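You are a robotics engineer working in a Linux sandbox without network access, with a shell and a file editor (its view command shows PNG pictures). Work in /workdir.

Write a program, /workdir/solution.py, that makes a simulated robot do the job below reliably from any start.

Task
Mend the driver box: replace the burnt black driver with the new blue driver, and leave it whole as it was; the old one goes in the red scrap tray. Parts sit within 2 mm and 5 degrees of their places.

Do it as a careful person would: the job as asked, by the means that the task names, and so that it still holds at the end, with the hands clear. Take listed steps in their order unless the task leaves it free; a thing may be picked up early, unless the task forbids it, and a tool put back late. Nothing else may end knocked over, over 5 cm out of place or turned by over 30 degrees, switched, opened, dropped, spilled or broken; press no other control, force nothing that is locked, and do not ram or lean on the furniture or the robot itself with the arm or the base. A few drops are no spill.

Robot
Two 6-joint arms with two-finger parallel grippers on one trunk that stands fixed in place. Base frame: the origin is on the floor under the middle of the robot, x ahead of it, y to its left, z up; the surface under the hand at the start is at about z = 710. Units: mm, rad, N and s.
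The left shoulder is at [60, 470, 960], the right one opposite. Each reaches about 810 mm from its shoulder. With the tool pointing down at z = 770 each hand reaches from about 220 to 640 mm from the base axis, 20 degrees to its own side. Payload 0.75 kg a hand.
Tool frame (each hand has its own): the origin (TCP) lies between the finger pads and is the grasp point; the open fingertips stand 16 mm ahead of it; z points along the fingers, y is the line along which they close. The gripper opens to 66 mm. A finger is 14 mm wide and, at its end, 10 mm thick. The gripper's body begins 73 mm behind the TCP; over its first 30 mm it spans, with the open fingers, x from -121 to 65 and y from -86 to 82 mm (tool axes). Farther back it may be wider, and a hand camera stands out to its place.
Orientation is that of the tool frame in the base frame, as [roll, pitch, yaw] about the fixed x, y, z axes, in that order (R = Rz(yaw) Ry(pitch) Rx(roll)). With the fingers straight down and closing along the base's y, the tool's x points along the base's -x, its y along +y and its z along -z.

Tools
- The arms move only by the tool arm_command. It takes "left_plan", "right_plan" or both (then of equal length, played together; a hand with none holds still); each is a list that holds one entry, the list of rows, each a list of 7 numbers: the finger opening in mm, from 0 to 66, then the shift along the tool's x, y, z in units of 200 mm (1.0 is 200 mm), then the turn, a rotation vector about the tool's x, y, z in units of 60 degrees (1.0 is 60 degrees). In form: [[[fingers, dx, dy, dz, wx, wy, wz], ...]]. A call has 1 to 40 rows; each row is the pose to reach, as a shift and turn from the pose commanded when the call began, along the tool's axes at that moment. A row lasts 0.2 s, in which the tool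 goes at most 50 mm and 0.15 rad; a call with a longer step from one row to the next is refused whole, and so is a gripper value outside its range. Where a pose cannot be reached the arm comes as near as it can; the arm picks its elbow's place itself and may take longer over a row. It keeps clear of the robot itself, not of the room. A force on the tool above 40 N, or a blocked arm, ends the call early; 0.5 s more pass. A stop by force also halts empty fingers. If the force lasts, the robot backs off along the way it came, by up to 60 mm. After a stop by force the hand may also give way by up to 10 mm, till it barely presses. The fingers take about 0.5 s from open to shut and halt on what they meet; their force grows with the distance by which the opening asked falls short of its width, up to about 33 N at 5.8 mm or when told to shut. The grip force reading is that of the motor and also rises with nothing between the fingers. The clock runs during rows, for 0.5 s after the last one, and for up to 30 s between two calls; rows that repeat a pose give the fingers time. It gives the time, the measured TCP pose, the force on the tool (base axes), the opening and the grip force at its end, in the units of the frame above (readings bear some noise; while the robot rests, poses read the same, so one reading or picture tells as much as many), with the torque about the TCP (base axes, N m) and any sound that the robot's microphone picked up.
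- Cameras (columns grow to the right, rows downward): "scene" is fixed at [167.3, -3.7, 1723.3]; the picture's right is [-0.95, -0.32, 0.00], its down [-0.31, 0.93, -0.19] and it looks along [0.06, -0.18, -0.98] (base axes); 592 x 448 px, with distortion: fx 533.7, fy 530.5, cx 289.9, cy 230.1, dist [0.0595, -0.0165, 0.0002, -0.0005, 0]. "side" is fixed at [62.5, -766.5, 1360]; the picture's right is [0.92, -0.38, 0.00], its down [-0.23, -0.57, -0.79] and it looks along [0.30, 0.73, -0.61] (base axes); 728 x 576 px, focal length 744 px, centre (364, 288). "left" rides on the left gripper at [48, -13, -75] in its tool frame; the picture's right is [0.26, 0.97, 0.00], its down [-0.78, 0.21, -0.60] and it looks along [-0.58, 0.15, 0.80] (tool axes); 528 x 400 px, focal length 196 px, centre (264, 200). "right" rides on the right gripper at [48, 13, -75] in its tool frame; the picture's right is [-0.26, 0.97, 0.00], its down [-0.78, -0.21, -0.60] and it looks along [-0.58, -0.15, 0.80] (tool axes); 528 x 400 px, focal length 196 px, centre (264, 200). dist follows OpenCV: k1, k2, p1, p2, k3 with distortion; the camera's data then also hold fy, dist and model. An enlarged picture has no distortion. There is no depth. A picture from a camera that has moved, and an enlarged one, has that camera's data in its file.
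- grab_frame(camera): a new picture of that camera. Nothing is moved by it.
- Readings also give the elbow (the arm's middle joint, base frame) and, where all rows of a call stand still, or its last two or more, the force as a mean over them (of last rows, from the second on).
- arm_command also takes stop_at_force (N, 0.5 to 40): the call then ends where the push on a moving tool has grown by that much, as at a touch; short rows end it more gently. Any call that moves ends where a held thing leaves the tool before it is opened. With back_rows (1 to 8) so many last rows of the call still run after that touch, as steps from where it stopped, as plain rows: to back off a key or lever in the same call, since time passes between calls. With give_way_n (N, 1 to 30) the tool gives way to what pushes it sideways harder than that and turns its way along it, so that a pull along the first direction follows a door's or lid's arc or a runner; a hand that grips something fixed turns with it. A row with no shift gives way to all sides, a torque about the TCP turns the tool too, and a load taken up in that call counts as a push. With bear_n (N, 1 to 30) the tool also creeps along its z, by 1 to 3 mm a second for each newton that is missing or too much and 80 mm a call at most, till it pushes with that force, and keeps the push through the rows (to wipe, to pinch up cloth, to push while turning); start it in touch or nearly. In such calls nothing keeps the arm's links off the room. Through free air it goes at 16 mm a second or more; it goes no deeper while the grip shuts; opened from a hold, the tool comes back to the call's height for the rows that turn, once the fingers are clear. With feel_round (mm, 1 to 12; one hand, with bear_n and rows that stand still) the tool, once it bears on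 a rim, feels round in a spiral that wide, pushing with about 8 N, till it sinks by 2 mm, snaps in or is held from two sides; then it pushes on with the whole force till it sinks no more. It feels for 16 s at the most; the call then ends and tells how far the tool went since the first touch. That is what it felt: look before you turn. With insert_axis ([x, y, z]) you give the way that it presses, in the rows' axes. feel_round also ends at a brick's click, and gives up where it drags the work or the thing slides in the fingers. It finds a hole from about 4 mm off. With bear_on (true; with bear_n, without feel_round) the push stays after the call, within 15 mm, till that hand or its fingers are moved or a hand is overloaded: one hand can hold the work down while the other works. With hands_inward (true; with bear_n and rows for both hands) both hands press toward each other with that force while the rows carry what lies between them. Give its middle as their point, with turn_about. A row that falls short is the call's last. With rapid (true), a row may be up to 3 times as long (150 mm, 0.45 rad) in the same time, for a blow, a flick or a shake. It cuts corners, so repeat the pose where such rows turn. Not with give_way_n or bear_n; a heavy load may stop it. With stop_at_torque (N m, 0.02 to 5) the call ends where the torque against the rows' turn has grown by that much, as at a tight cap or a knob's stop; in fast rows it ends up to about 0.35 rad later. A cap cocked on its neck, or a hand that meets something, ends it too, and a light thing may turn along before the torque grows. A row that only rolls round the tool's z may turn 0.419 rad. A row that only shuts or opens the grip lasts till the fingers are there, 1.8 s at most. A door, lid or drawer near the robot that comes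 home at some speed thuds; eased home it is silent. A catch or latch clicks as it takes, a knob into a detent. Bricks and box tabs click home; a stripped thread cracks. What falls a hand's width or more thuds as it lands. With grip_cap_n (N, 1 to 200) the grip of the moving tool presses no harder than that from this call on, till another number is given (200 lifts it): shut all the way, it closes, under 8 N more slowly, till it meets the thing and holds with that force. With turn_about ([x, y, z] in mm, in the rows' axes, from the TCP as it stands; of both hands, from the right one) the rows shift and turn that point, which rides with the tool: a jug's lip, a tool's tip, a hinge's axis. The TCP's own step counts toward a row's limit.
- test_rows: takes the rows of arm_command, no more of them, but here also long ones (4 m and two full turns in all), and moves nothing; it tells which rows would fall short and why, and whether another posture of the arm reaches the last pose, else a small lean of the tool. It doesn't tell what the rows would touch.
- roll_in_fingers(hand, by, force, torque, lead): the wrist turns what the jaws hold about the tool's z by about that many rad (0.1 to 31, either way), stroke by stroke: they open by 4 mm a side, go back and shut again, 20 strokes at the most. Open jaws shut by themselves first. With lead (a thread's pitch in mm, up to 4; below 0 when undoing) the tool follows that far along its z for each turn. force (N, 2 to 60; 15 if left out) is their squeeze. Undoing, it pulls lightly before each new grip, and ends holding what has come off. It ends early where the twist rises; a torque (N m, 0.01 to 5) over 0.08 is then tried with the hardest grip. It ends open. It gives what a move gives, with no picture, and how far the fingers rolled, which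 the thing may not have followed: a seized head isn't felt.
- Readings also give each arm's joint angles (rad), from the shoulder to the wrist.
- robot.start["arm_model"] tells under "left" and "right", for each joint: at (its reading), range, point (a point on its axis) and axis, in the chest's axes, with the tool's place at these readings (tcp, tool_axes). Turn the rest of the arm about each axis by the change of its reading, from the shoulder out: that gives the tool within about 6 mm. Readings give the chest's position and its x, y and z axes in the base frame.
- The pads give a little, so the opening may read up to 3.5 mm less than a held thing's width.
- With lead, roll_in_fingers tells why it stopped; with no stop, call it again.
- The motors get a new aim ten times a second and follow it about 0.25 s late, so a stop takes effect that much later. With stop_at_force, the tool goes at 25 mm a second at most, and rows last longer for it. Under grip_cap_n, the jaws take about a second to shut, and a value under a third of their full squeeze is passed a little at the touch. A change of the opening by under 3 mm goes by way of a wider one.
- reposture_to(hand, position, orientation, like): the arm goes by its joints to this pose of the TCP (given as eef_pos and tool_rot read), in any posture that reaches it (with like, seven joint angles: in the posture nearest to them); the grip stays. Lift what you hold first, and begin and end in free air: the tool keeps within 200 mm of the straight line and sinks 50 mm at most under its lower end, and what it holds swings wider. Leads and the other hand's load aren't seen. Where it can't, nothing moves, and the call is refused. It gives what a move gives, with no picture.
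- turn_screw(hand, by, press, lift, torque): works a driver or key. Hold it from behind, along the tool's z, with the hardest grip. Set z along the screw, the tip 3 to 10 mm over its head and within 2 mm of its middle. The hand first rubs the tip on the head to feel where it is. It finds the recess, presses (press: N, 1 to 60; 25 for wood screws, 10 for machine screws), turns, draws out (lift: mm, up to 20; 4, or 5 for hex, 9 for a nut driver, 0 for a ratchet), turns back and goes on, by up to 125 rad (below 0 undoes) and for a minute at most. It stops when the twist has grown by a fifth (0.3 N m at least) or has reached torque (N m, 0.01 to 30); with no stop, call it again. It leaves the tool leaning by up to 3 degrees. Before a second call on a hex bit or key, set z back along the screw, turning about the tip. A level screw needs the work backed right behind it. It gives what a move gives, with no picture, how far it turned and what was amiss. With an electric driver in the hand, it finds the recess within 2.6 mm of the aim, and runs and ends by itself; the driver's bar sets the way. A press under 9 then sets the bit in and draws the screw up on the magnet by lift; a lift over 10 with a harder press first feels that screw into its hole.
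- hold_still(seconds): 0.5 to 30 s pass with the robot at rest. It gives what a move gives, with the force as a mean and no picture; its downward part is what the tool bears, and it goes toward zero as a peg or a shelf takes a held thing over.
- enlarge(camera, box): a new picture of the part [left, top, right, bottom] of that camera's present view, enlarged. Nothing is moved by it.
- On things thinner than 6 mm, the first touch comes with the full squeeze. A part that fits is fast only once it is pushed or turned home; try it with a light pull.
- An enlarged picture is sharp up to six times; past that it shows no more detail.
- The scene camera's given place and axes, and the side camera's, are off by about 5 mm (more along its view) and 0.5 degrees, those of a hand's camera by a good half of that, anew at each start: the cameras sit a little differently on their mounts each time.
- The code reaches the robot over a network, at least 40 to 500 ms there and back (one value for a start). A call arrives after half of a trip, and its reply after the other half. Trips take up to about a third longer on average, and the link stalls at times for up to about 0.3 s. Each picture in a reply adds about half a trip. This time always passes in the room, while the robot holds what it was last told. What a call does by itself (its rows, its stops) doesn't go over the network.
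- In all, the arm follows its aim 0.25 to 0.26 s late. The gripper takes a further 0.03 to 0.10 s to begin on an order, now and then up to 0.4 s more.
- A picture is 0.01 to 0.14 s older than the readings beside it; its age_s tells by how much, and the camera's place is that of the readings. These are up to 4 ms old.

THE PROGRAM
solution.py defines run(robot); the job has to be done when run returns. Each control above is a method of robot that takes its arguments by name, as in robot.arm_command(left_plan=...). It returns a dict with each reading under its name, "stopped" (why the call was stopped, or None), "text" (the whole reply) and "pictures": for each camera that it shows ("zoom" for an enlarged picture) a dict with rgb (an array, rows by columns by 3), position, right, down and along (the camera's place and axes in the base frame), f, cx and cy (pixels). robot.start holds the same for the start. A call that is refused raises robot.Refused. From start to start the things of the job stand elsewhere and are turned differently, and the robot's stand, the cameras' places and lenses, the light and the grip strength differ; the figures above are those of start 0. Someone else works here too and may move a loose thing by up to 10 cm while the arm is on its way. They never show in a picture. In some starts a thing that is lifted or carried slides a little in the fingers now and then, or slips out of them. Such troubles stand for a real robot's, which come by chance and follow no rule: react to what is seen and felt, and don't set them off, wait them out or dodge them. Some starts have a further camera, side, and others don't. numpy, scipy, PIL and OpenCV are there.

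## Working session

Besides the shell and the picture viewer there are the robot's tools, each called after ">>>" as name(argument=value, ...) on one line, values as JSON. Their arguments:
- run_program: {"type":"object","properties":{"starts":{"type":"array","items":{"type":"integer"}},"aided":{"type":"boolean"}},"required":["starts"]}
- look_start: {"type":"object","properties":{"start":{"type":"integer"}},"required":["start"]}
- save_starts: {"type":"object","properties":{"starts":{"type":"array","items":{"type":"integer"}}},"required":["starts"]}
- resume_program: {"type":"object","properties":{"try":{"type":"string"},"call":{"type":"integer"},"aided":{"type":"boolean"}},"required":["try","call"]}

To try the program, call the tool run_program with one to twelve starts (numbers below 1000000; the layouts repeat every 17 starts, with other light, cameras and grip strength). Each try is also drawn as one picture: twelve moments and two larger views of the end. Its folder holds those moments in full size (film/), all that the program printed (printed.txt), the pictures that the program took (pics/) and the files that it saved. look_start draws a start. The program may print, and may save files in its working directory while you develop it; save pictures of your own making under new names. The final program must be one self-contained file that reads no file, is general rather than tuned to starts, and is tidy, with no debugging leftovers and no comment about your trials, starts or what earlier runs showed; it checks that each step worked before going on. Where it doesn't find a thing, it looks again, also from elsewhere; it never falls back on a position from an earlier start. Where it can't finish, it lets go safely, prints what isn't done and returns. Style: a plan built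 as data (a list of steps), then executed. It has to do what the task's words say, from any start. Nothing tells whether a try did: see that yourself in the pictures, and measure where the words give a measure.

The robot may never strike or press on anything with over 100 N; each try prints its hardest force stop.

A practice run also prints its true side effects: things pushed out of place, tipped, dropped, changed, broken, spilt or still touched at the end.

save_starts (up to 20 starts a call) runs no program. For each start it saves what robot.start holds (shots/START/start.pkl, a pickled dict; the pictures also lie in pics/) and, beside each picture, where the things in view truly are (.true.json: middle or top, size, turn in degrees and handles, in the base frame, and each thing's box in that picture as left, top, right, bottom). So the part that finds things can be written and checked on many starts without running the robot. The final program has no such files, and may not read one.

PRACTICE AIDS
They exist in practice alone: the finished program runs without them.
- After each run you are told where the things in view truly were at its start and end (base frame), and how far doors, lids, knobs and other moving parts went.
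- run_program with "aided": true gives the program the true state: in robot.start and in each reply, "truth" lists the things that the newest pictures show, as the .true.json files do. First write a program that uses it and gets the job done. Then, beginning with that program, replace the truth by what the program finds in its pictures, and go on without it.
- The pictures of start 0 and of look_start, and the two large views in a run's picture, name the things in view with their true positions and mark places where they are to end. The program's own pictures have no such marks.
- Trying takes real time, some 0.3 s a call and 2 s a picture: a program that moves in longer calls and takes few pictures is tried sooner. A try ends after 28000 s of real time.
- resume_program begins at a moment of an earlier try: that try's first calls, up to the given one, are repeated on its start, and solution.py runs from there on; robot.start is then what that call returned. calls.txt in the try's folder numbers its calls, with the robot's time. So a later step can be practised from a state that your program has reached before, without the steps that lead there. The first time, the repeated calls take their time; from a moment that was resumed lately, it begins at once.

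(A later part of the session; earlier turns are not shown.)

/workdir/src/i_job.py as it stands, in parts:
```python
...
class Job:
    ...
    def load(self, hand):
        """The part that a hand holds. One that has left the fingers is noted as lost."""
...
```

```bash
cd /workdir && cat src/i_job.py; cat exp/spy.py exp/rp.py exp/ld.py exp/ed.py show.sh
```

```text
# ---------------------------------------------------------------- handling


def moved(A, B):
    twist = twist_between(A, B)
    return length(twist[:3]) > 12 or length(twist[3:]) > 0.15


class Job:
    def __init__(self, robot):
        self.hands = [Hand(robot, side) for side in ("left", "right")]
        self.cameras = [FixedCamera(robot, name) for name in ("scene", "side") if name in robot.start["pictures"]]
        self.bench = Bench()

    # ------------------------------------------------------------ going about

    def load(self, hand):
        """The part that a hand holds. One that has left the fingers is noted as lost."""
        for part in self.bench.parts:
            if part.hand is hand:
                if hand.width > part.grasp.width - 5:
                    return part
                part.last_pose, part.hand, part.pose = hand.pose @ part.hold, None, None
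                raise Trouble(f"the {part.name} slipped out of the fingers")

    def go(self, hand, goal, opening=None):
        hand.move(*plan_way(self.bench, hand, goal, self.load(hand), opening), opening=opening)
        self.load(hand)

    def park(self, hand):
        side = 1 if hand.side == "left" else -1
        place = pose((300, 340 * side, 1020), pointing_down(-side * np.radians(50), np.radians(25)))
        if length((hand.pose - place)[:3, 3]) > 45:
            self.go(hand, place)

    def travel(self, hand, goal, opening=None):
        """Take a hand to a pose, with the other one out of the way."""
        self.park(self.hands[hand is self.hands[0]])
        self.go(hand, goal, opening)

    def look_from_above(self, point, distance, facing=None):
        free = [hand for hand in self.hands if not self.load(hand)]
        hand, lookout = plan_lookout(self.bench, free, point, distance, facing)
        self.travel(hand, lookout, OPEN)
        return hand

    # ------------------------------------------------------------ looking

    def survey(self):
        """Find the box, sight each free hand on it, and find the trays, the leaflet and the bare table."""
        bench = self.bench
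        for hand in self.hands:
            self.park(hand)
        for camera in self.cameras + self.hands:
            views = [camera.look()]
            fit = find_box(bench, views[0], *WHOLE_BENCH)
            if fit is not None:
                break
        else:
            raise Trouble("the box is nowhere to be seen")
        bench.box = on_level(fit.pose, BOARD_Z)
        bench.table = bare_table(bench, views[0])
        for hand in self.hands:
            if not self.load(hand):
                self.travel(hand, plan_lookout(bench, [hand], bench.box[:3, 3], 280, 0.0)[1], OPEN)
                if len(hand.finger_views) < 3:
                    hand.find_fingers()
                views.append(see_box(bench, hand, hand.look()))
        bench.scrap_tray = bench.spares_tray = bench.leaflet = None
        bench.scrap_tray = find_flat(bench, SCRAP_PATTERN, views, *WHOLE_BENCH)
        bench.spares_tray = find_flat(bench, SPARES_PATTERN, views, *WHOLE_BENCH)
        bench.leaflet = find_flat(bench, LEAFLET_PATTERN, views, *WHOLE_BENCH, np.radians(range(-45, 46, 3)))

    def search(self, part):
        """Find a part whose place isn't known: with the fixed cameras, then with the hands from place to place."""
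        bench = self.bench
        if part.last_pose is None:
            part.last_pose = bench.box
        for hand in self.hands:
            self.park(hand)
        if any(find_loose(bench, part, camera, 450) for camera in self.cameras):
            return
        for x, y, facing in ((0, 0, None), (60, 0, np.pi / 2), (60, 0, -np.pi / 2), (0, 180, None), (0, -180, None)):
            point = np.array([*(part.last_pose[:2, 3] + (x, y)), TABLE_Z])
            if find_loose(bench, part, self.look_from_above(point, 260, facing), 450):
                return
        raise Trouble(f"the {part.name} is nowhere to be seen")

    def observe(self, hand, part):
        """Renew a part's pose from a hand that is near it."""
        if part.plugged:
            see_box(self.bench, hand, hand.look())
        elif not find_loose(self.bench, part, hand, 140):
            part.pose = None
            raise Trouble(f"the {part.name} is not where it was")

    def offset(self, part):
        """Measure how far a held part is from its home, along and about the box's axes."""
        bench, hand = self.bench, part.hand
        self.load(hand)
        if part is bench.hood:
            view = hand.look()
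        else:
            nearby = apply(bench.box @ part.home, list(product((-25, 45), (-45, 45), (0, 20))))
            view = hand.look(np.vstack([nearby, apply(bench.pose_of(part), part.shape.corners)]))
        see_hold(bench, part, view)
        see_box(bench, hand, view, (5, 3, 2, 1, 0.6))
        return twist_between(part.home, inverse(bench.box) @ bench.pose_of(part))

    # ------------------------------------------------------------ taking and leaving

    def reach_for(self, part, hand, grasp):
        """Bring the open fingers round a part. Tells whether it lay where it was thought to."""
        expected = self.bench.pose_of(part)
        self.travel(hand, raised(expected @ grasp.pose, 60), grasp.opening)
        self.observe(hand, part)
        if not moved(expected, self.bench.pose_of(part)):
            hand.move(raised(self.bench.pose_of(part) @ grasp.pose, 24), pace=12)
            self.observe(hand, part)
        if moved(expected, self.bench.pose_of(part)):
            return False
        hand.descend(self.bench.pose_of(part) @ grasp.pose)
        return True

    def take(self, part, hand, grasp):
        hand.grip(SHUT)
        if not -4 < hand.width - grasp.width < 2:
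            width = hand.width
            self.withdraw(hand, grasp.opening)
            raise Trouble(f"the fingers shut to {width:.0f} mm, which is not on the {part.name}")
        resting_at = self.bench.pose_of(part)
        if part.plugged:
            self.unplug(part, hand, grasp)
        part.hand, part.grasp, part.plugged, part.pose = hand, grasp, False, None
        part.hold = inverse(grasp.pose)
        hand.move(raised(resting_at @ grasp.pose, 40), pace=10, touching=True)
        self.load(hand)

    def unplug(self, part, hand, grasp):
        """Pull harder bit by bit, so that the hand doesn't fly up when the part lets go."""
        gripped = hand.pose
        for pull in (4, 7, 10, 13, 17, 22):
            hand.push(gripped, pull)
            if hand.width < grasp.width - 5:
                break
            if "pop" in hand.heard or hand.pose[2, 3] > gripped[2, 3] + 6:
                return
        self.withdraw(hand, grasp.opening)
        raise Trouble(f"the {part.name} did not come off")

    def withdraw(self, hand, opening):
        hand.grip(opening)
        hand.move(raised(hand.pose, 45), pace=10, touching=True)

    def let_go(self, part):
        hand = part.hand
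        part.pose = part.last_pose = self.bench.pose_of(part)
        part.hand = None
        self.withdraw(hand, part.grasp.opening)

    def set_down(self, part, place):
        """Lower a held part till the surface bears it, and let go."""
        hand = part.hand
        goal = place @ inverse(part.hold)
        hand.move(raised(goal, 12), pace=10)
        for depth in (4, 9, 14, 19):
            hand.move(raised(goal, -depth), pace=4, touching=True)
            self.load(hand)
            if hand.pose[2, 3] > goal[2, 3] - depth + 2.5:
                break
        self.let_go(part)

    def plug_in(self, part):
        """Lower a held part onto its home till it touches squarely, then push till it clicks."""
        bench, hand = self.bench, part.hand

        def over_home(x, y, z):
            return bench.box @ pose((x, y, z)) @ part.home @ inverse(part.hold)

        lead = np.zeros(2)
        for _ in range(8):
            hand.move(over_home(*lead, part.touch + 9), pace=8)
            hand.move(over_home(*lead, part.touch - 2), pace=4, touching=True)
            heard = hand.heard
            miss = self.offset(part)
            if np.all(np.abs(miss[[0, 1, 3, 4, 5]]) < part.leeway):
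                for push in (8, 13, 19):
                    hand.push(over_home(*miss[:2], 0), -push)
                    if "snap" in heard:
                        break
                    heard += hand.heard
                hand.ease()
                if "snap" in heard + hand.heard and self.offset(part)[2] < 1.5:
                    return self.let_go(part)
            lead -= 0.7 * np.clip(miss[:2], -3, 3)
        raise Trouble(f"the {part.name} does not go in")

    def check_seated(self, part, hand):
        bench = self.bench
        view = see_box(bench, hand, hand.look())
        fitting = fit_slotted if part is bench.hood else fit_shape
        fit = fitting(part.shape, bench.box @ part.home, [view], (3, 2, 1, 0.6), [2] * 3 + [0.04] * 3, bench.bodies(part))
        off = twist_between(bench.box @ part.home, fit.pose)
        if fit.share < 0.55 or length(off[:3]) > 2 or length(off[3:]) > np.radians(5):
            raise Trouble(f"the {part.name} does not sit in its place")
        part.plugged = True

    def bring(self, part, goals, plug=False, before_leaving=None):
        """Carry a part to one of the places that goals() gives with their costs, changing the grip if need be."""
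        bench = self.bench
        for _ in range(10):
            if bench.pose_of(part) is None:
                self.search(part)
            hand, grasp, place, final = plan_carry(bench, self.hands, part, *goals(), plug)
            if not part.hand:
                if self.reach_for(part, hand, grasp):
                    self.take(part, hand, grasp)
                    if part is not bench.burnt:
                        see_hold(bench, part, hand.look(apply(bench.pose_of(part), part.shape.corners * 1.5)))
                continue
            self.travel(hand, raised(place @ inverse(part.hold), part.hover))
            if final and plug:
                self.offset(part)
                if moved(place, bench.box @ part.home):
                    continue
                self.plug_in(part)
                return self.check_seated(part, hand)
            if final and before_leaving and not before_leaving(hand):
                continue
            self.set_down(part, place)
            self.observe(hand, part)
            if final:
                return
        raise Trouble(f"the {part.name} did not get to its place")

    # ------------------------------------------------------------ the steps

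    def look_round(self):
        for hand in self.hands:
            if not hand.finger_views:
                hand.find_fingers()
                self.park(hand)
                hand.find_fingers()
        self.survey()
        self.search(self.bench.spare)

    def take_hood_off(self):
        bench = self.bench

        def goals():
            places = free_places(bench, bench.hood, most=60)
            if not places:
                raise Trouble("the table has no room for the hood")
            xy = np.array(places)[:, :2, 3]
            to_spare, to_box = (np.linalg.norm(xy - T[:2, 3], axis=1) for T in (bench.spare.last_pose, bench.box))
            return places, np.maximum(0, 190 - to_spare) / 40 + to_box / 300 + np.maximum(0, 170 - abs(xy[:, 1])) / 100

        self.bring(bench.hood, goals)

    def find_burnt_driver(self):
        see_slots(self.bench, self.look_from_above(self.bench.box[:3, 3], 200, yaw_of(self.bench.box)))

    def scrap_burnt_driver(self):
        bench = self.bench

        def goals():
            if bench.scrap_tray is None:
                raise Trouble("the scrap tray is nowhere to be seen")
            spots = list(product((-12, 0, 12), (-15, 0, 15), np.radians(range(0, 360, 30))))
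            return ([bench.scrap_tray @ flat_pose(x, y, TRAY_FLOOR, yaw) for x, y, yaw in spots],
                    [np.hypot(x, y) / 20 for x, y, _ in spots])

        def tray_is_below(hand):
            expected, bench.scrap_tray = bench.scrap_tray, None
            bench.scrap_tray = find_flat(bench, SCRAP_PATTERN, [hand.look()], expected[:2, 3], (140, 140))
            return bench.scrap_tray is not None and length((bench.scrap_tray - expected)[:3, 3]) < 12

        self.bring(bench.burnt, goals, before_leaving=tray_is_below)
        if not over(SCRAP_TRAY, bench.scrap_tray, apply(bench.burnt.pose, BURNT_DRIVER.middle)):
            raise Trouble("the burnt driver is not in the tray")

    def fit_new_driver(self):
        self.bring(self.bench.spare, lambda: ([self.bench.box @ self.bench.spare.home], 0.0), plug=True)

    def put_hood_back(self):
        self.bring(self.bench.hood, lambda: ([self.bench.box @ self.bench.hood.home], 0.0), plug=True)

    def clear_hands(self):
        for hand in self.hands:
            self.park(hand)

    def recover(self):
        for hand in self.hands:
            try:
                self.load(hand)
            except Trouble as trouble:
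                print(trouble)
        self.survey()


PLAN = [("find the box, the trays and the new driver", Job.look_round),
        ("take the hood off and set it down", Job.take_hood_off),
        ("find the burnt driver", Job.find_burnt_driver),
        ("put the burnt driver in the scrap tray", Job.scrap_burnt_driver),
        ("plug the new driver in", Job.fit_new_driver),
        ("put the hood back", Job.put_hood_back),
        ("move the hands clear", Job.clear_hands)]
ATTEMPTS = 3


def run(robot):
    job = Job(robot)
    for number, (words, step) in enumerate(PLAN):
        for attempt in range(ATTEMPTS):
            try:
                if attempt:
                    job.recover()
                step(job)
                print(f"done: {words}")
                break
            except (Trouble, robot.Refused) as trouble:
                print(f"trying to {words}: {trouble}")
        else:
            print("not done: " + "; ".join(words for words, _ in PLAN[number:]))
            return


# ---- dev instrumentation
import pickle,time
np.set_printoptions(precision=2,suppress=True,linewidth=200)
LOG=[]; HOOK={}
class Spy:
    def __init__(s,r): s.r=r; s.start=r.start; s.Refused=r.Refused; s.n=0; s.t=0; s.truth=r.start.get('truth'); LOG.append(('start',None,dict(r.start)))
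    def __getattr__(s,k):
        f=getattr(s.r,k)
        def g(**kw):
            s.n+=1
            try: o=f(**kw)
            except s.Refused as e: LOG.append((k,kw,str(e))); raise
            LOG.append((k,kw,dict(o))); s.t=o.get('time_s',s.t)
            if 'truth' in o: s.truth=o['truth']
            h=[l for l in o['text'].splitlines() if l.startswith('heard')]
            if h or o['stopped']: print('   [%d] %s %s'%(s.n,h,o['stopped']))
            return o
        return g
def tw(t): return '[%.1f %.1f %.1f | %.1f %.1f %.1f]'%(*t[:3],*np.degrees(t[3:]))
def ps(T): return 'None' if T is None else '(%.0f %.0f %.0f y%.0f t%.0f)'%(*T[:3,3],np.degrees(yaw_of(T)),np.degrees(np.arccos(np.clip(T[2,2],-1,1))))
def instrument(robot):
    G=globals()
    def say(*a): print('  %3d %5.1f'%(robot.n,robot.t),*a)
    def wrap(name,after,owner=None):
        f=getattr(owner,name) if owner else G[name]
        def g(*a,**k):
            o=f(*a,**k); after(o,*a,**k)
            if name in HOOK: HOOK[name](robot.n,o,*a,**k)
            return o
        setattr(owner,name,g) if owner else G.__setitem__(name,g)
    def tr(n): return [(t['centre'],t['yaw']+90,t['tilt']) for t in (robot.truth or []) if t['name']==n and 'centre' in t and not(n=='blue driver' and t['centre'][2]>760 and t['centre'][2]<770)]
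    wrap('fit_box',lambda o,b,v,T,*a,**k: say('box fit %.2f %d'%(o.share,o.count),tw(twist_between(T,o.pose))))
    wrap('fit_shape',lambda o,sh,T,v,r,*a,**k: r==(1.5,1,.6,.6) and say('finger fit %.2f %d'%(o.share,o.count)))
    wrap('push',lambda o,h,G,f: say('push',f,'miss',tw(twist_between(G,h.pose)),'w %.1f Fz %.1f'%(h.width,h.upthrust)),Hand)
    wrap('fit_slotted',lambda o,sh,T,*a,**k: sh is HOOD and say('hood fit %.2f %d'%(o.share,o.count),tw(twist_between(T,o.pose))))
    wrap('find_pattern',lambda o,w,*a,**k: say('pattern',[n for n in G if G[n] is w][0],[('%.2f'%s,ps(T)) for s,T in o]))
    wrap('rate_fits',lambda o,*a,**k: say('driver fits',['%.2f+%.2f n%d %s'%(q-f.share,f.share,f.count,ps(f.pose)) for q,f in o]))
    wrap('find_loose',lambda o,b,p,c,r: say('loose',p.name,getattr(c,'side',None) or c.name,o,ps(p.pose),tr({'h':'white slotted hood','b':'burnt black driver','n':'blue driver'}[p.name[0]])))
    wrap('see_hold',lambda o,b,p,v: say('hold',tw(twist_between(np.eye(4),p.grasp.pose@p.hold))))
    wrap('plan_carry',lambda c,b,h,p,*a: say('carry',p.name,c.hand.side,'grasp',ps(c.grasp.pose),'firm',c.grasp.firm,'to',ps(c.place),c.final))
    wrap('offset',lambda o,j,p: say('offset',tw(o)),Job)
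    wrap('find_fingers',lambda o,h: say('fingers',h.side,h.fingers[:3,3]),Hand)
    wrap('correct',lambda o,h,c: say('bias',h.side,tw(h.bias)),Hand)
    wrap('move',lambda o,h,*P,**k: say('move',h.side[0],len(P),ps(P[-1]),'miss',tw(twist_between(P[-1],h.pose)),'w %.1f Fz %.1f'%(h.width,h.upthrust)),Hand)
    wrap('see_slots',lambda o,b,h: say('slots',b.slots))
    wrap('bare_table',lambda o,b,v: say('table spots',len(o)))
_run=run
def run(robot):
    robot=Spy(robot); instrument(robot); t0=time.time()
    try: _run(robot)
    finally:
        print('calls',robot.n,'pics',sum(k in('enlarge','grab_frame') for k,_,_ in LOG),'robot time',robot.t,'real %.0f cpu %.0f'%(time.time()-t0,time.process_time()))
        if not HOOK.get('replay'): pickle.dump(LOG,open('log.pkl','wb'))
# replay: exec this, set HOOK[...] then replay('runs/x')
import glob,sys
for f in sorted(glob.glob('/workdir/src/[a-z]_*.py'))+['/workdir/exp/spy.py']: exec(open(f).read())
_s=open('/workdir/exp/pm.py').read(); exec(_s[_s.index('def draw'):])
class End(BaseException): pass
class Replay:
    class Refused(Exception): pass
    def __init__(s,d,stop): s.L=pickle.load(open(d+'/log.pkl','rb')); s.start=s.L[0][2]; s.i=0; s.stop=stop
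    def __getattr__(s,k):
        def g(**kw):
            s.i+=1
            if s.i>=min(len(s.L),s.stop+1): raise End('end')
            n,a,o=s.L[s.i]
            if n!=k or a.get('camera')!=kw.get('camera') or set(a)!=set(kw): raise End('diverged at %d: %s vs %s'%(s.i,n,k))
            if isinstance(o,str): raise s.Refused(o)
            return o
        return g
def replay(d,stop=10**6):
    HOOK['replay']=True
    try: run(Replay(d,stop))
    except End as e: print(e)
import pickle,time,glob,sys
for f in sorted(glob.glob('src/[a-z]_*.py'))+['exp/dev.py']: exec(open(f).read())
_s=open('exp/pm.py').read(); exec(_s[_s.index('def draw'):])
def sub(p,a,b,new):
    s=open(p).read(); i=s.index(a); j=s.index(b,i) if b else len(s); open(p,'w').write(s[:i]+new+s[j:])
def rep(p,a,b):
    s=open(p).read(); assert a in s,a; open(p,'w').write(s.replace(a,b))
#!/bin/bash
# show.sh run from to [pattern to exclude]
awk -v a=$2 -v b=$3 '{n=$1+0; if($1 ~ /^[0-9]+$/) last=n; if(last>=a && last<=b) print}' runs/$1/printed.txt | grep -v "pattern \(SP\|SC\|LE\)\|bias\|${4:-zzzz}" | sed "s/', '[^]]*\]/..]/" | cut -c1-190
```

```bash
cd /workdir && ls runs/ | tr '\n' ' '; ls runs/015_start19/pics | tr '\n' ' '; ls runs/015_start19/ runs/015_start19/film; cat mont.py; sed -n '/def draw/,$p' exp/pm.py; du -sh runs; df -h . | tail -1
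```

```text
003_start7 004_start0 004_start23 004_start4 004_start6 005_start7 006_start7 007_start14 008_start7 009_start14 010_start14 011_start0 011_start1 011_start10 011_start11 011_start13 011_start15 011_start16 011_start2 011_start4 011_start6 011_start7 011_start9 012_start14 013_start0 013_start13 013_start7 014_start7 015_start17 015_start19 015_start23 015_start24 000_left.json 000_left.png 000_right.json 000_right.png 000_scene.json 000_scene.png 000_side.json 000_side.png 001_zoom.json 001_zoom.png 004_zoom.json 004_zoom.png 005_zoom.json 005_zoom.png 008_zoom.json 008_zoom.png 009_scene.json 009_scene.png 012_zoom.json 012_zoom.png 013_left.json 013_left.png 014_left.json 014_left.png 019_zoom.json 019_zoom.png 020_right.json 020_right.png 023_scene.json 023_scene.png 024_zoom.json 024_zoom.png 027_left.json 027_left.png 029_left.json 029_left.png 037_zoom.json 037_zoom.png 046_left.json 046_left.png 051_right.json 051_right.png 054_right.json 054_right.png 056_right.json 056_right.png 074_right.json 074_right.png 081_zoom.json 081_zoom.png 083_zoom.json 083_zoom.png 086_zoom.json 086_zoom.png 096_zoom.json 096_zoom.png 099_zoom.json 099_zoom.png 102_zoom.json 102_zoom.png 107_zoom.json 107_zoom.png 111_right.json 111_right.png 115_left.json 115_left.png 117_left.json 117_left.png 123_zoom.json 123_zoom.png 128_scene.json 128_scene.png 130_left.json 130_left.png 134_right.json 134_right.png 136_scene.json 136_scene.png 138_left.json 138_left.png 141_scene.json 141_scene.png 143_left.json 143_left.png 147_right.json 147_right.png 149_scene.json 149_scene.png 151_left.json 151_left.png runs/015_start19/:
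calls.txt
film
film.png
log.pkl
pics
printed.txt
solution.py

runs/015_start19/film:
00_0s.png
01_19s.png
02_53s.png
03_67s.png
04_90s.png
05_117s.png
06_148s.png
07_177s.png
08_217s.png
09_248s.png
10_291s.png
11_327s.png
import sys
from PIL import Image
out=sys.argv[1]; nc=int(sys.argv[2]); w=int(sys.argv[3]); fs=sys.argv[4:]
ims=[Image.open(f).convert('RGB') for f in fs]
ims=[i.resize((w,int(i.height*w/i.width)),Image.LANCZOS) for i in ims]
h=max(i.height for i in ims)
M=Image.new('RGB',(w*nc,h*((len(ims)+nc-1)//nc)))
for k,i in enumerate(ims): M.paste(i,((k%nc)*w,(k//nc)*h))
M.save(out)
def draw(view,bodies,which=0,scale=2,reach=1.0,gamma=.65):
    im=cv2.resize((255*(np.clip(view.rgb,0,255)/255)**gamma).astype(np.uint8),None,fx=scale,fy=scale,interpolation=cv2.INTER_CUBIC)
    for k,(shape,T) in enumerate(bodies):
        if which is not None and k!=which: continue
        e=visible_edges(shape,T,view,[b for j,b in enumerate(bodies) if j!=k])
        if not len(e.index): continue
        m=match_edges(shape,T,e,reach); err,dep=edge_errors(apply(T,shape.points[m.index]),m)
        good=set(m.index[np.abs(err)<np.maximum(.9,.25*view.focal[0]/dep)])
        for i,u in zip(e.index,view.project(apply(T,shape.points[e.index]))[0]):
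            cv2.circle(im,tuple(np.round((u*scale-.5)*8).astype(int)),9,(0,255,255) if i in good else (255,0,255),-1,cv2.LINE_AA,3)
    return im
def save(ims,nc,path='/tmp/m.png',w=None):
    if w: ims=[cv2.resize(i,(w,int(i.shape[0]*w/i.shape[1])),interpolation=cv2.INTER_AREA) for i in ims]
    H=max(i.shape[0] for i in ims); W=max(i.shape[1] for i in ims)
    M=np.zeros((H*((len(ims)+nc-1)//nc),W*nc,3),np.uint8)
    for k,i in enumerate(ims): M[k//nc*H:k//nc*H+i.shape[0],k%nc*W:k%nc*W+i.shape[1]]=i
    cv2.imwrite(path,M[...,::-1])
768M	runs
/dev/vda        252G  2.5G   79G   3% /
```

```bash
cd /workdir && ls runs/012_start14/pics/*.png | tail -12 | xargs -n1 basename | tr '\n' ' '; python mont.py /tmp/m.png 3 600 runs/015_start19/pics/128_scene.png runs/015_start19/pics/130_left.png runs/015_start19/pics/134_right.png $(ls runs/012_start14/pics/*scene.png | tail -1) $(ls runs/012_start14/pics/*left.png | tail -1) $(ls runs/015_start24/pics/*scene.png | tail -1)
```

```text
123_zoom.png 128_right.png 130_right.png 133_right.png 138_zoom.png 142_scene.png 144_left.png 148_right.png 150_scene.png 151_scene.png 153_left.png 157_right.png 
```

View /tmp/m.png

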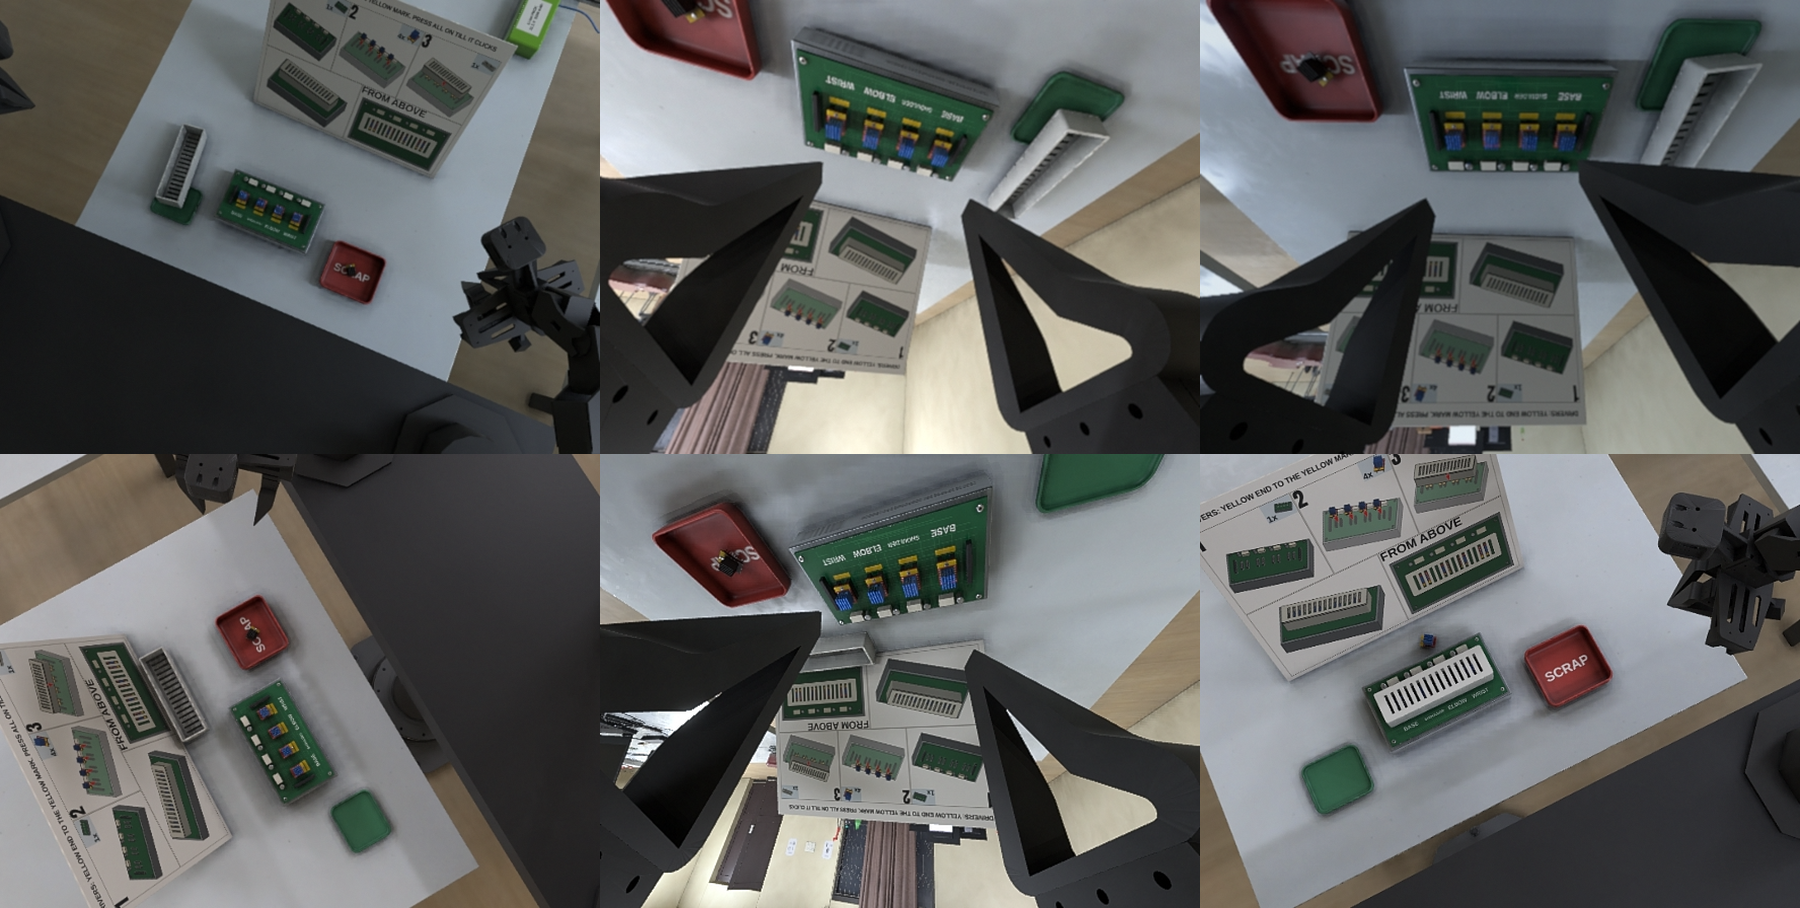

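```bash
cd /workdir && cat runs/015_start19/pics/117_left.json; echo; cat runs/015_start19/pics/123_zoom.json; echo; grep bias runs/015_start17/printed.txt | awk 'NR%2==0' | cut -c1-80 | head -30; tail -25 runs/015_start19/printed.txt | cut -c1-200
```

```text
{"position": [406.4, 141.1, 840.7], "right": [-0.9595, -0.2807, -0.0228], "down": [-0.2258, 0.7182, 0.6582], "along": [-0.1683, 0.6367, -0.7525], "f": 195.6, "cx": 264.0, "cy": 200.0, "age_s": 0.044}
{"position": [402.4, 143.0, 853.2], "right": [-0.9601, -0.2791, -0.0201], "down": [-0.2207, 0.711, 0.6676], "along": [-0.172, 0.6454, -0.7442], "f": 205.9, "cx": 264.0, "cy": 210.5, "age_s": 0.033}
   14  39.7 bias right [-2.0 1.4 2.3 | -0.8 -0.4 -2.9]
   21  62.3 bias right [-1.0 1.7 2.7 | -0.5 -0.2 -2.7]
   36  95.5 bias right [-1.5 1.4 2.1 | -0.7 0.1 -2.8]
   40 102.3 bias right [-2.1 1.8 2.2 | -1.7 0.3 -2.4]
   59 145.0 bias left [-6.3 -5.5 -3.7 | -0.4 -2.0 -5.4]
   74 174.3 bias left [-4.9 -3.4 -3.1 | 0.2 -3.3 -5.0]
   80 183.3 bias left [-5.2 -3.5 -3.3 | 0.2 -3.5 -5.3]
   88 198.7 bias left [-4.6 -3.5 -3.2 | 0.1 -3.1 -5.1]
   93 215.6 bias right [-2.1 1.8 1.9 | -0.6 -0.1 -2.5]
  112 256.3 bias left [-4.1 -5.2 -0.8 | 0.6 -2.9 -4.2]
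  119 277.0 bias right [-1.8 3.9 2.8 | -0.5 -1.4 -1.5]
  125 286.4 bias right [-1.6 4.3 2.3 | -0.9 -1.3 -1.7]
  133 300.9 bias right [-1.7 3.7 2.3 | -0.6 -1.1 -1.6]
  118 309.7 pattern SCRAP_PATTERN [('0.39', '(295 -200 710 y-174 t0)')]
  118 309.7 pattern SCRAP_PATTERN [('0.43', '(295 -200 710 y-180 t0)')]
  118 309.7 pattern SPARES_PATTERN [('0.52', '(295 180 710 y-174 t0)')]
  118 309.7 pattern SPARES_PATTERN [('0.54', '(295 180 710 y-174 t0)')]
  118 309.7 pattern SPARES_PATTERN [('0.52', '(300 180 710 y-6 t0)')]
  118 309.7 pattern LEAFLET_PATTERN [('0.64', '(555 -80 710 y-3 t0)')]
  118 309.7 pattern LEAFLET_PATTERN [('0.41', '(570 -90 710 y0 t0)')]
  118 309.7 pattern LEAFLET_PATTERN [('0.46', '(565 -90 710 y0 t0)')]
  119 318.3 move r 21 (300 -340 1020 y-130 t155) miss [0.5 -1.0 8.4 | 0.8 -1.4 -0.2] w 65.8 Fz 2.5
  120 318.3 pattern HOOD_PATTERN [('0.77', '(375 195 710 y-84 t0)'), ('0.50', '(325 190 710 y-84 t0)'), ('0.49', '(155 50 710 y-6 t0)')]
  120 318.3 hood fit 0.78 92 [-5.0 5.0 -6.5 | -3.3 3.6 1.2]
  120 318.3 hood fit 0.68 86 [15.3 6.7 -5.5 | -3.3 4.4 1.4]
  120 318.3 hood fit 0.02 3 [-0.4 -4.1 -0.2 | 0.1 -0.0 -0.1]
  120 318.3 loose hood scene True (370 200 710 y97 t0) [([376.0, 196.0, 734.0], 97.0, 176)]
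  120 318.3 carry hood left grasp (0 1 34 y-90 t175) firm True to (347 -10 752 y-1 t0) True
  121 326.1 move l 19 (369 200 804 y7 t175) miss [1.2 2.6 -2.8 | 0.3 0.3 0.3] w 65.8 Fz 1.5
  122 326.1 hood fit 0.42 172 [7.6 -0.2 3.3 | -1.5 4.2 -0.3]
  122 326.1 pattern HOOD_PATTERN [('0.23', '(230 90 710 y-144 t0)'), ('0.20', '(365 195 710 y-84 t0)'), ('0.18', '(420 200 710 y-84 t0)')]
  122 326.1 hood fit 0.03 4 [4.6 -4.2 -1.3 | 0.7 -0.1 0.8]
  122 326.1 hood fit 0.40 164 [16.6 5.4 2.9 | -1.2 4.1 1.0]
  122 326.1 hood fit 0.44 145 [-3.2 5.6 0.6 | 0.3 4.8 0.9]
  122 326.1 loose hood left False (370 200 710 y97 t0) [([376.0, 196.0, 734.0], 97.0, 176)]
trying to put the hood back: the hood is not where it was
not done: put the hood back; move the hands clear
calls 122 pics 41 robot time 326.1 real 454 cpu 39
```

```bash
cd /workdir && cat exp/t12.py; cat exp/t16.py; python - <<'E'
import pickle
L=pickle.load(open('runs/015_start19/log.pkl','rb'))
for t in L[128][2]['truth']: print({k:v for k,v in t.items() if k not in('box','boxes')})
E
```

```text
exec(open('exp/ld.py').read())
import json
def tru(s):
    T={}
    for f in glob.glob(f'shots/{s}/pics/*.true.json')+glob.glob(f'shots/{s+17}/pics/*.true.json')+glob.glob(f'shots/{s+34}/pics/*.true.json'):
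        for t in json.load(open(f))['things']:
            if 'centre' in t and not(t['name']=='blue driver' and t['centre'][2]>750): T[t['name']]=t
    return T
class R: pass
def world(s):
    t=tru(s); r=R(); r.start=pickle.load(open(f'shots/{s}/start.pkl','rb')); H=[Hand(r,k) for k in ('left','right')]; B=Bench()
    P=lambda n,z:flat_pose(*t[n]['centre'][:2],z,np.radians(t[n]['yaw']+90))
    B.box=P('stepper driver box',752); B.scrap_tray=P('red scrap tray',710); B.spares_tray=P('green spares tray',710)
    B.leaflet=P('leaflet',710)@pose((-96,0,0)) if 'leaflet' in t else (flat_pose(610,-30,710,-.15) if s%17==6 else flat_pose(t['blue driver']['centre'][0]+50,0,710))
    B.spare.pose=P('blue driver',t['blue driver']['foot_top_z'][0])
    if s%17==6: B.spare.pose=flat_pose(548,242,710,np.radians(92))@LYING[0]
    bx,by=B.box[:2,3]; B.table=np.array([(x,y) for x in np.arange(220,620,35.) for y in np.arange(-455,456,35.) if x>bx-165 and abs(y-by+40)<365])
    return B,H,t
def desc(c): 
    T=c.place@c.grasp.pose; g=c.grasp.pose
    return '%s head %4.0f tilt %3.0f firm %d -> %s yaw %4.0f up %.1f final %d'%(c.hand.side[0],np.degrees(np.arctan2(g[1,1],g[0,1]))-90,np.degrees(np.arcsin(g[2,0])),c.grasp.firm,np.round(c.place[:2,3]),np.degrees(yaw_of(c.place)),c.place[2,2],c.final)
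if __name__=='__main__':
  for s in range(17):
    B,H,t=world(s); t0=time.time(); print('start',s,'leaflet' in t)
    def do(p,goals,costs=0,plug=False):
        for i in range(4):
            try: c=plan_carry(B,H,p,goals,costs,plug)
            except Trouble as e: print('   ',e); return
            print('   ',p.name[:5],desc(c)); p.plugged=False; p.pose=c.place
            if c.final: return
    g=free_places(B,B.hood,most=60); d=np.array([length(T[:2,3]-B.spare.pose[:2,3]) for T in g]); 
    do(B.hood,g,np.maximum(0,190-d)/40+np.array([length(T[:2,3]-B.box[:2,3])/300+max(0,170-abs(T[1,3]))/100 for T in g]))
    B.slots=('good',None,'good','good'); B.burnt.home=B.spare.home=pose((0,-19,3)); B.burnt.plugged=True
    do(B.burnt,[B.scrap_tray@flat_pose(x,y,4,a) for x in (-12,0,12) for y in (-15,0,15) for a in np.radians(range(0,360,30))])
    do(B.spare,[B.box@B.spare.home],0,True); B.spare.plugged=True
    do(B.hood,[B.box,B.box@flat_pose(0,0,0,np.pi)],0,True); print('    %.1fs'%(time.time()-t0))
exec(open('exp/ld.py').read())
np.set_printoptions(precision=1,suppress=True,linewidth=200)
import glob
def edge_contrast(shape, T, view, shifts, width, others=()):
    edges = visible_edges(shape, T, view, others)
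    pixels, depth = view.project(apply(T, shape.points[edges.index]) + shifts[:, None])
    step = max(1.0, width * view.focal[0] / np.median(depth))
    behind, ahead = (np.log(view.sample(pixels + k * step * edges.normals, 0.5 * step).mean(-1) + 12) for k in (-1, 1))
    order = np.sign(BRIGHTNESS[edges.ahead] - BRIGHTNESS[edges.behind])
    rise = np.tanh(2 * (ahead - behind))
    return (np.where(order, order * rise, np.abs(rise)) * view.inside(pixels)).mean(1)
ims=[]
for d in sorted(glob.glob('runs/01[123]_*')):
    L=pickle.load(open(d+'/log.pkl','rb')); st=L[0][2]; last=st; seen=set()
    for k,a,o in L[1:]:
        if k=='arm_command': last=o
        if k=='enlarge' and a['camera'] in('left','right') and a['camera'] not in seen:
            s=a['camera']; seen.add(s)
            rd=pose(last[s+'_eef_pos'],Rotation.from_euler('xyz',last[s+'_tool_rot']).as_matrix()); w=last[s+'_grip_width']
            v=View(o['pictures']['zoom']).carried(inverse(rd)); T=pose((3.7,0,-1.5)); sh=finger_shape(w)
            t=time.time()
            S=np.array(list(product(np.arange(-9,9.1),repeat=3)))
            c=edge_contrast(sh,T,v,S,1.0); i=c.argmax(); c2=np.where(np.linalg.norm(S-S[i],axis=1)>4.5,c,-1)
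            b=fit_shape(sh,shifted(T,S[i]),[v],(1.5,1,.6,.6),[3]*3+[.004]*3)
            print(d[5:],s,'w',w,'grid %.2f'%c[i],S[i],'2nd %.2f'%c2.max(),S[c2.argmax()],'new %.2f %d'%(b.share,b.count),b.pose[:3,3],np.degrees(turn_vector(b.pose)),'%.1fs'%(time.time()-t))
            if b.share<.9 or d.endswith('013_start0'): ims.append(draw(v,[(sh,b.pose)]))
save(ims,3,w=520)Traceback (most recent call last):
  File "<stdin>", line 3, in <module>
IndexError: list index out of range
```

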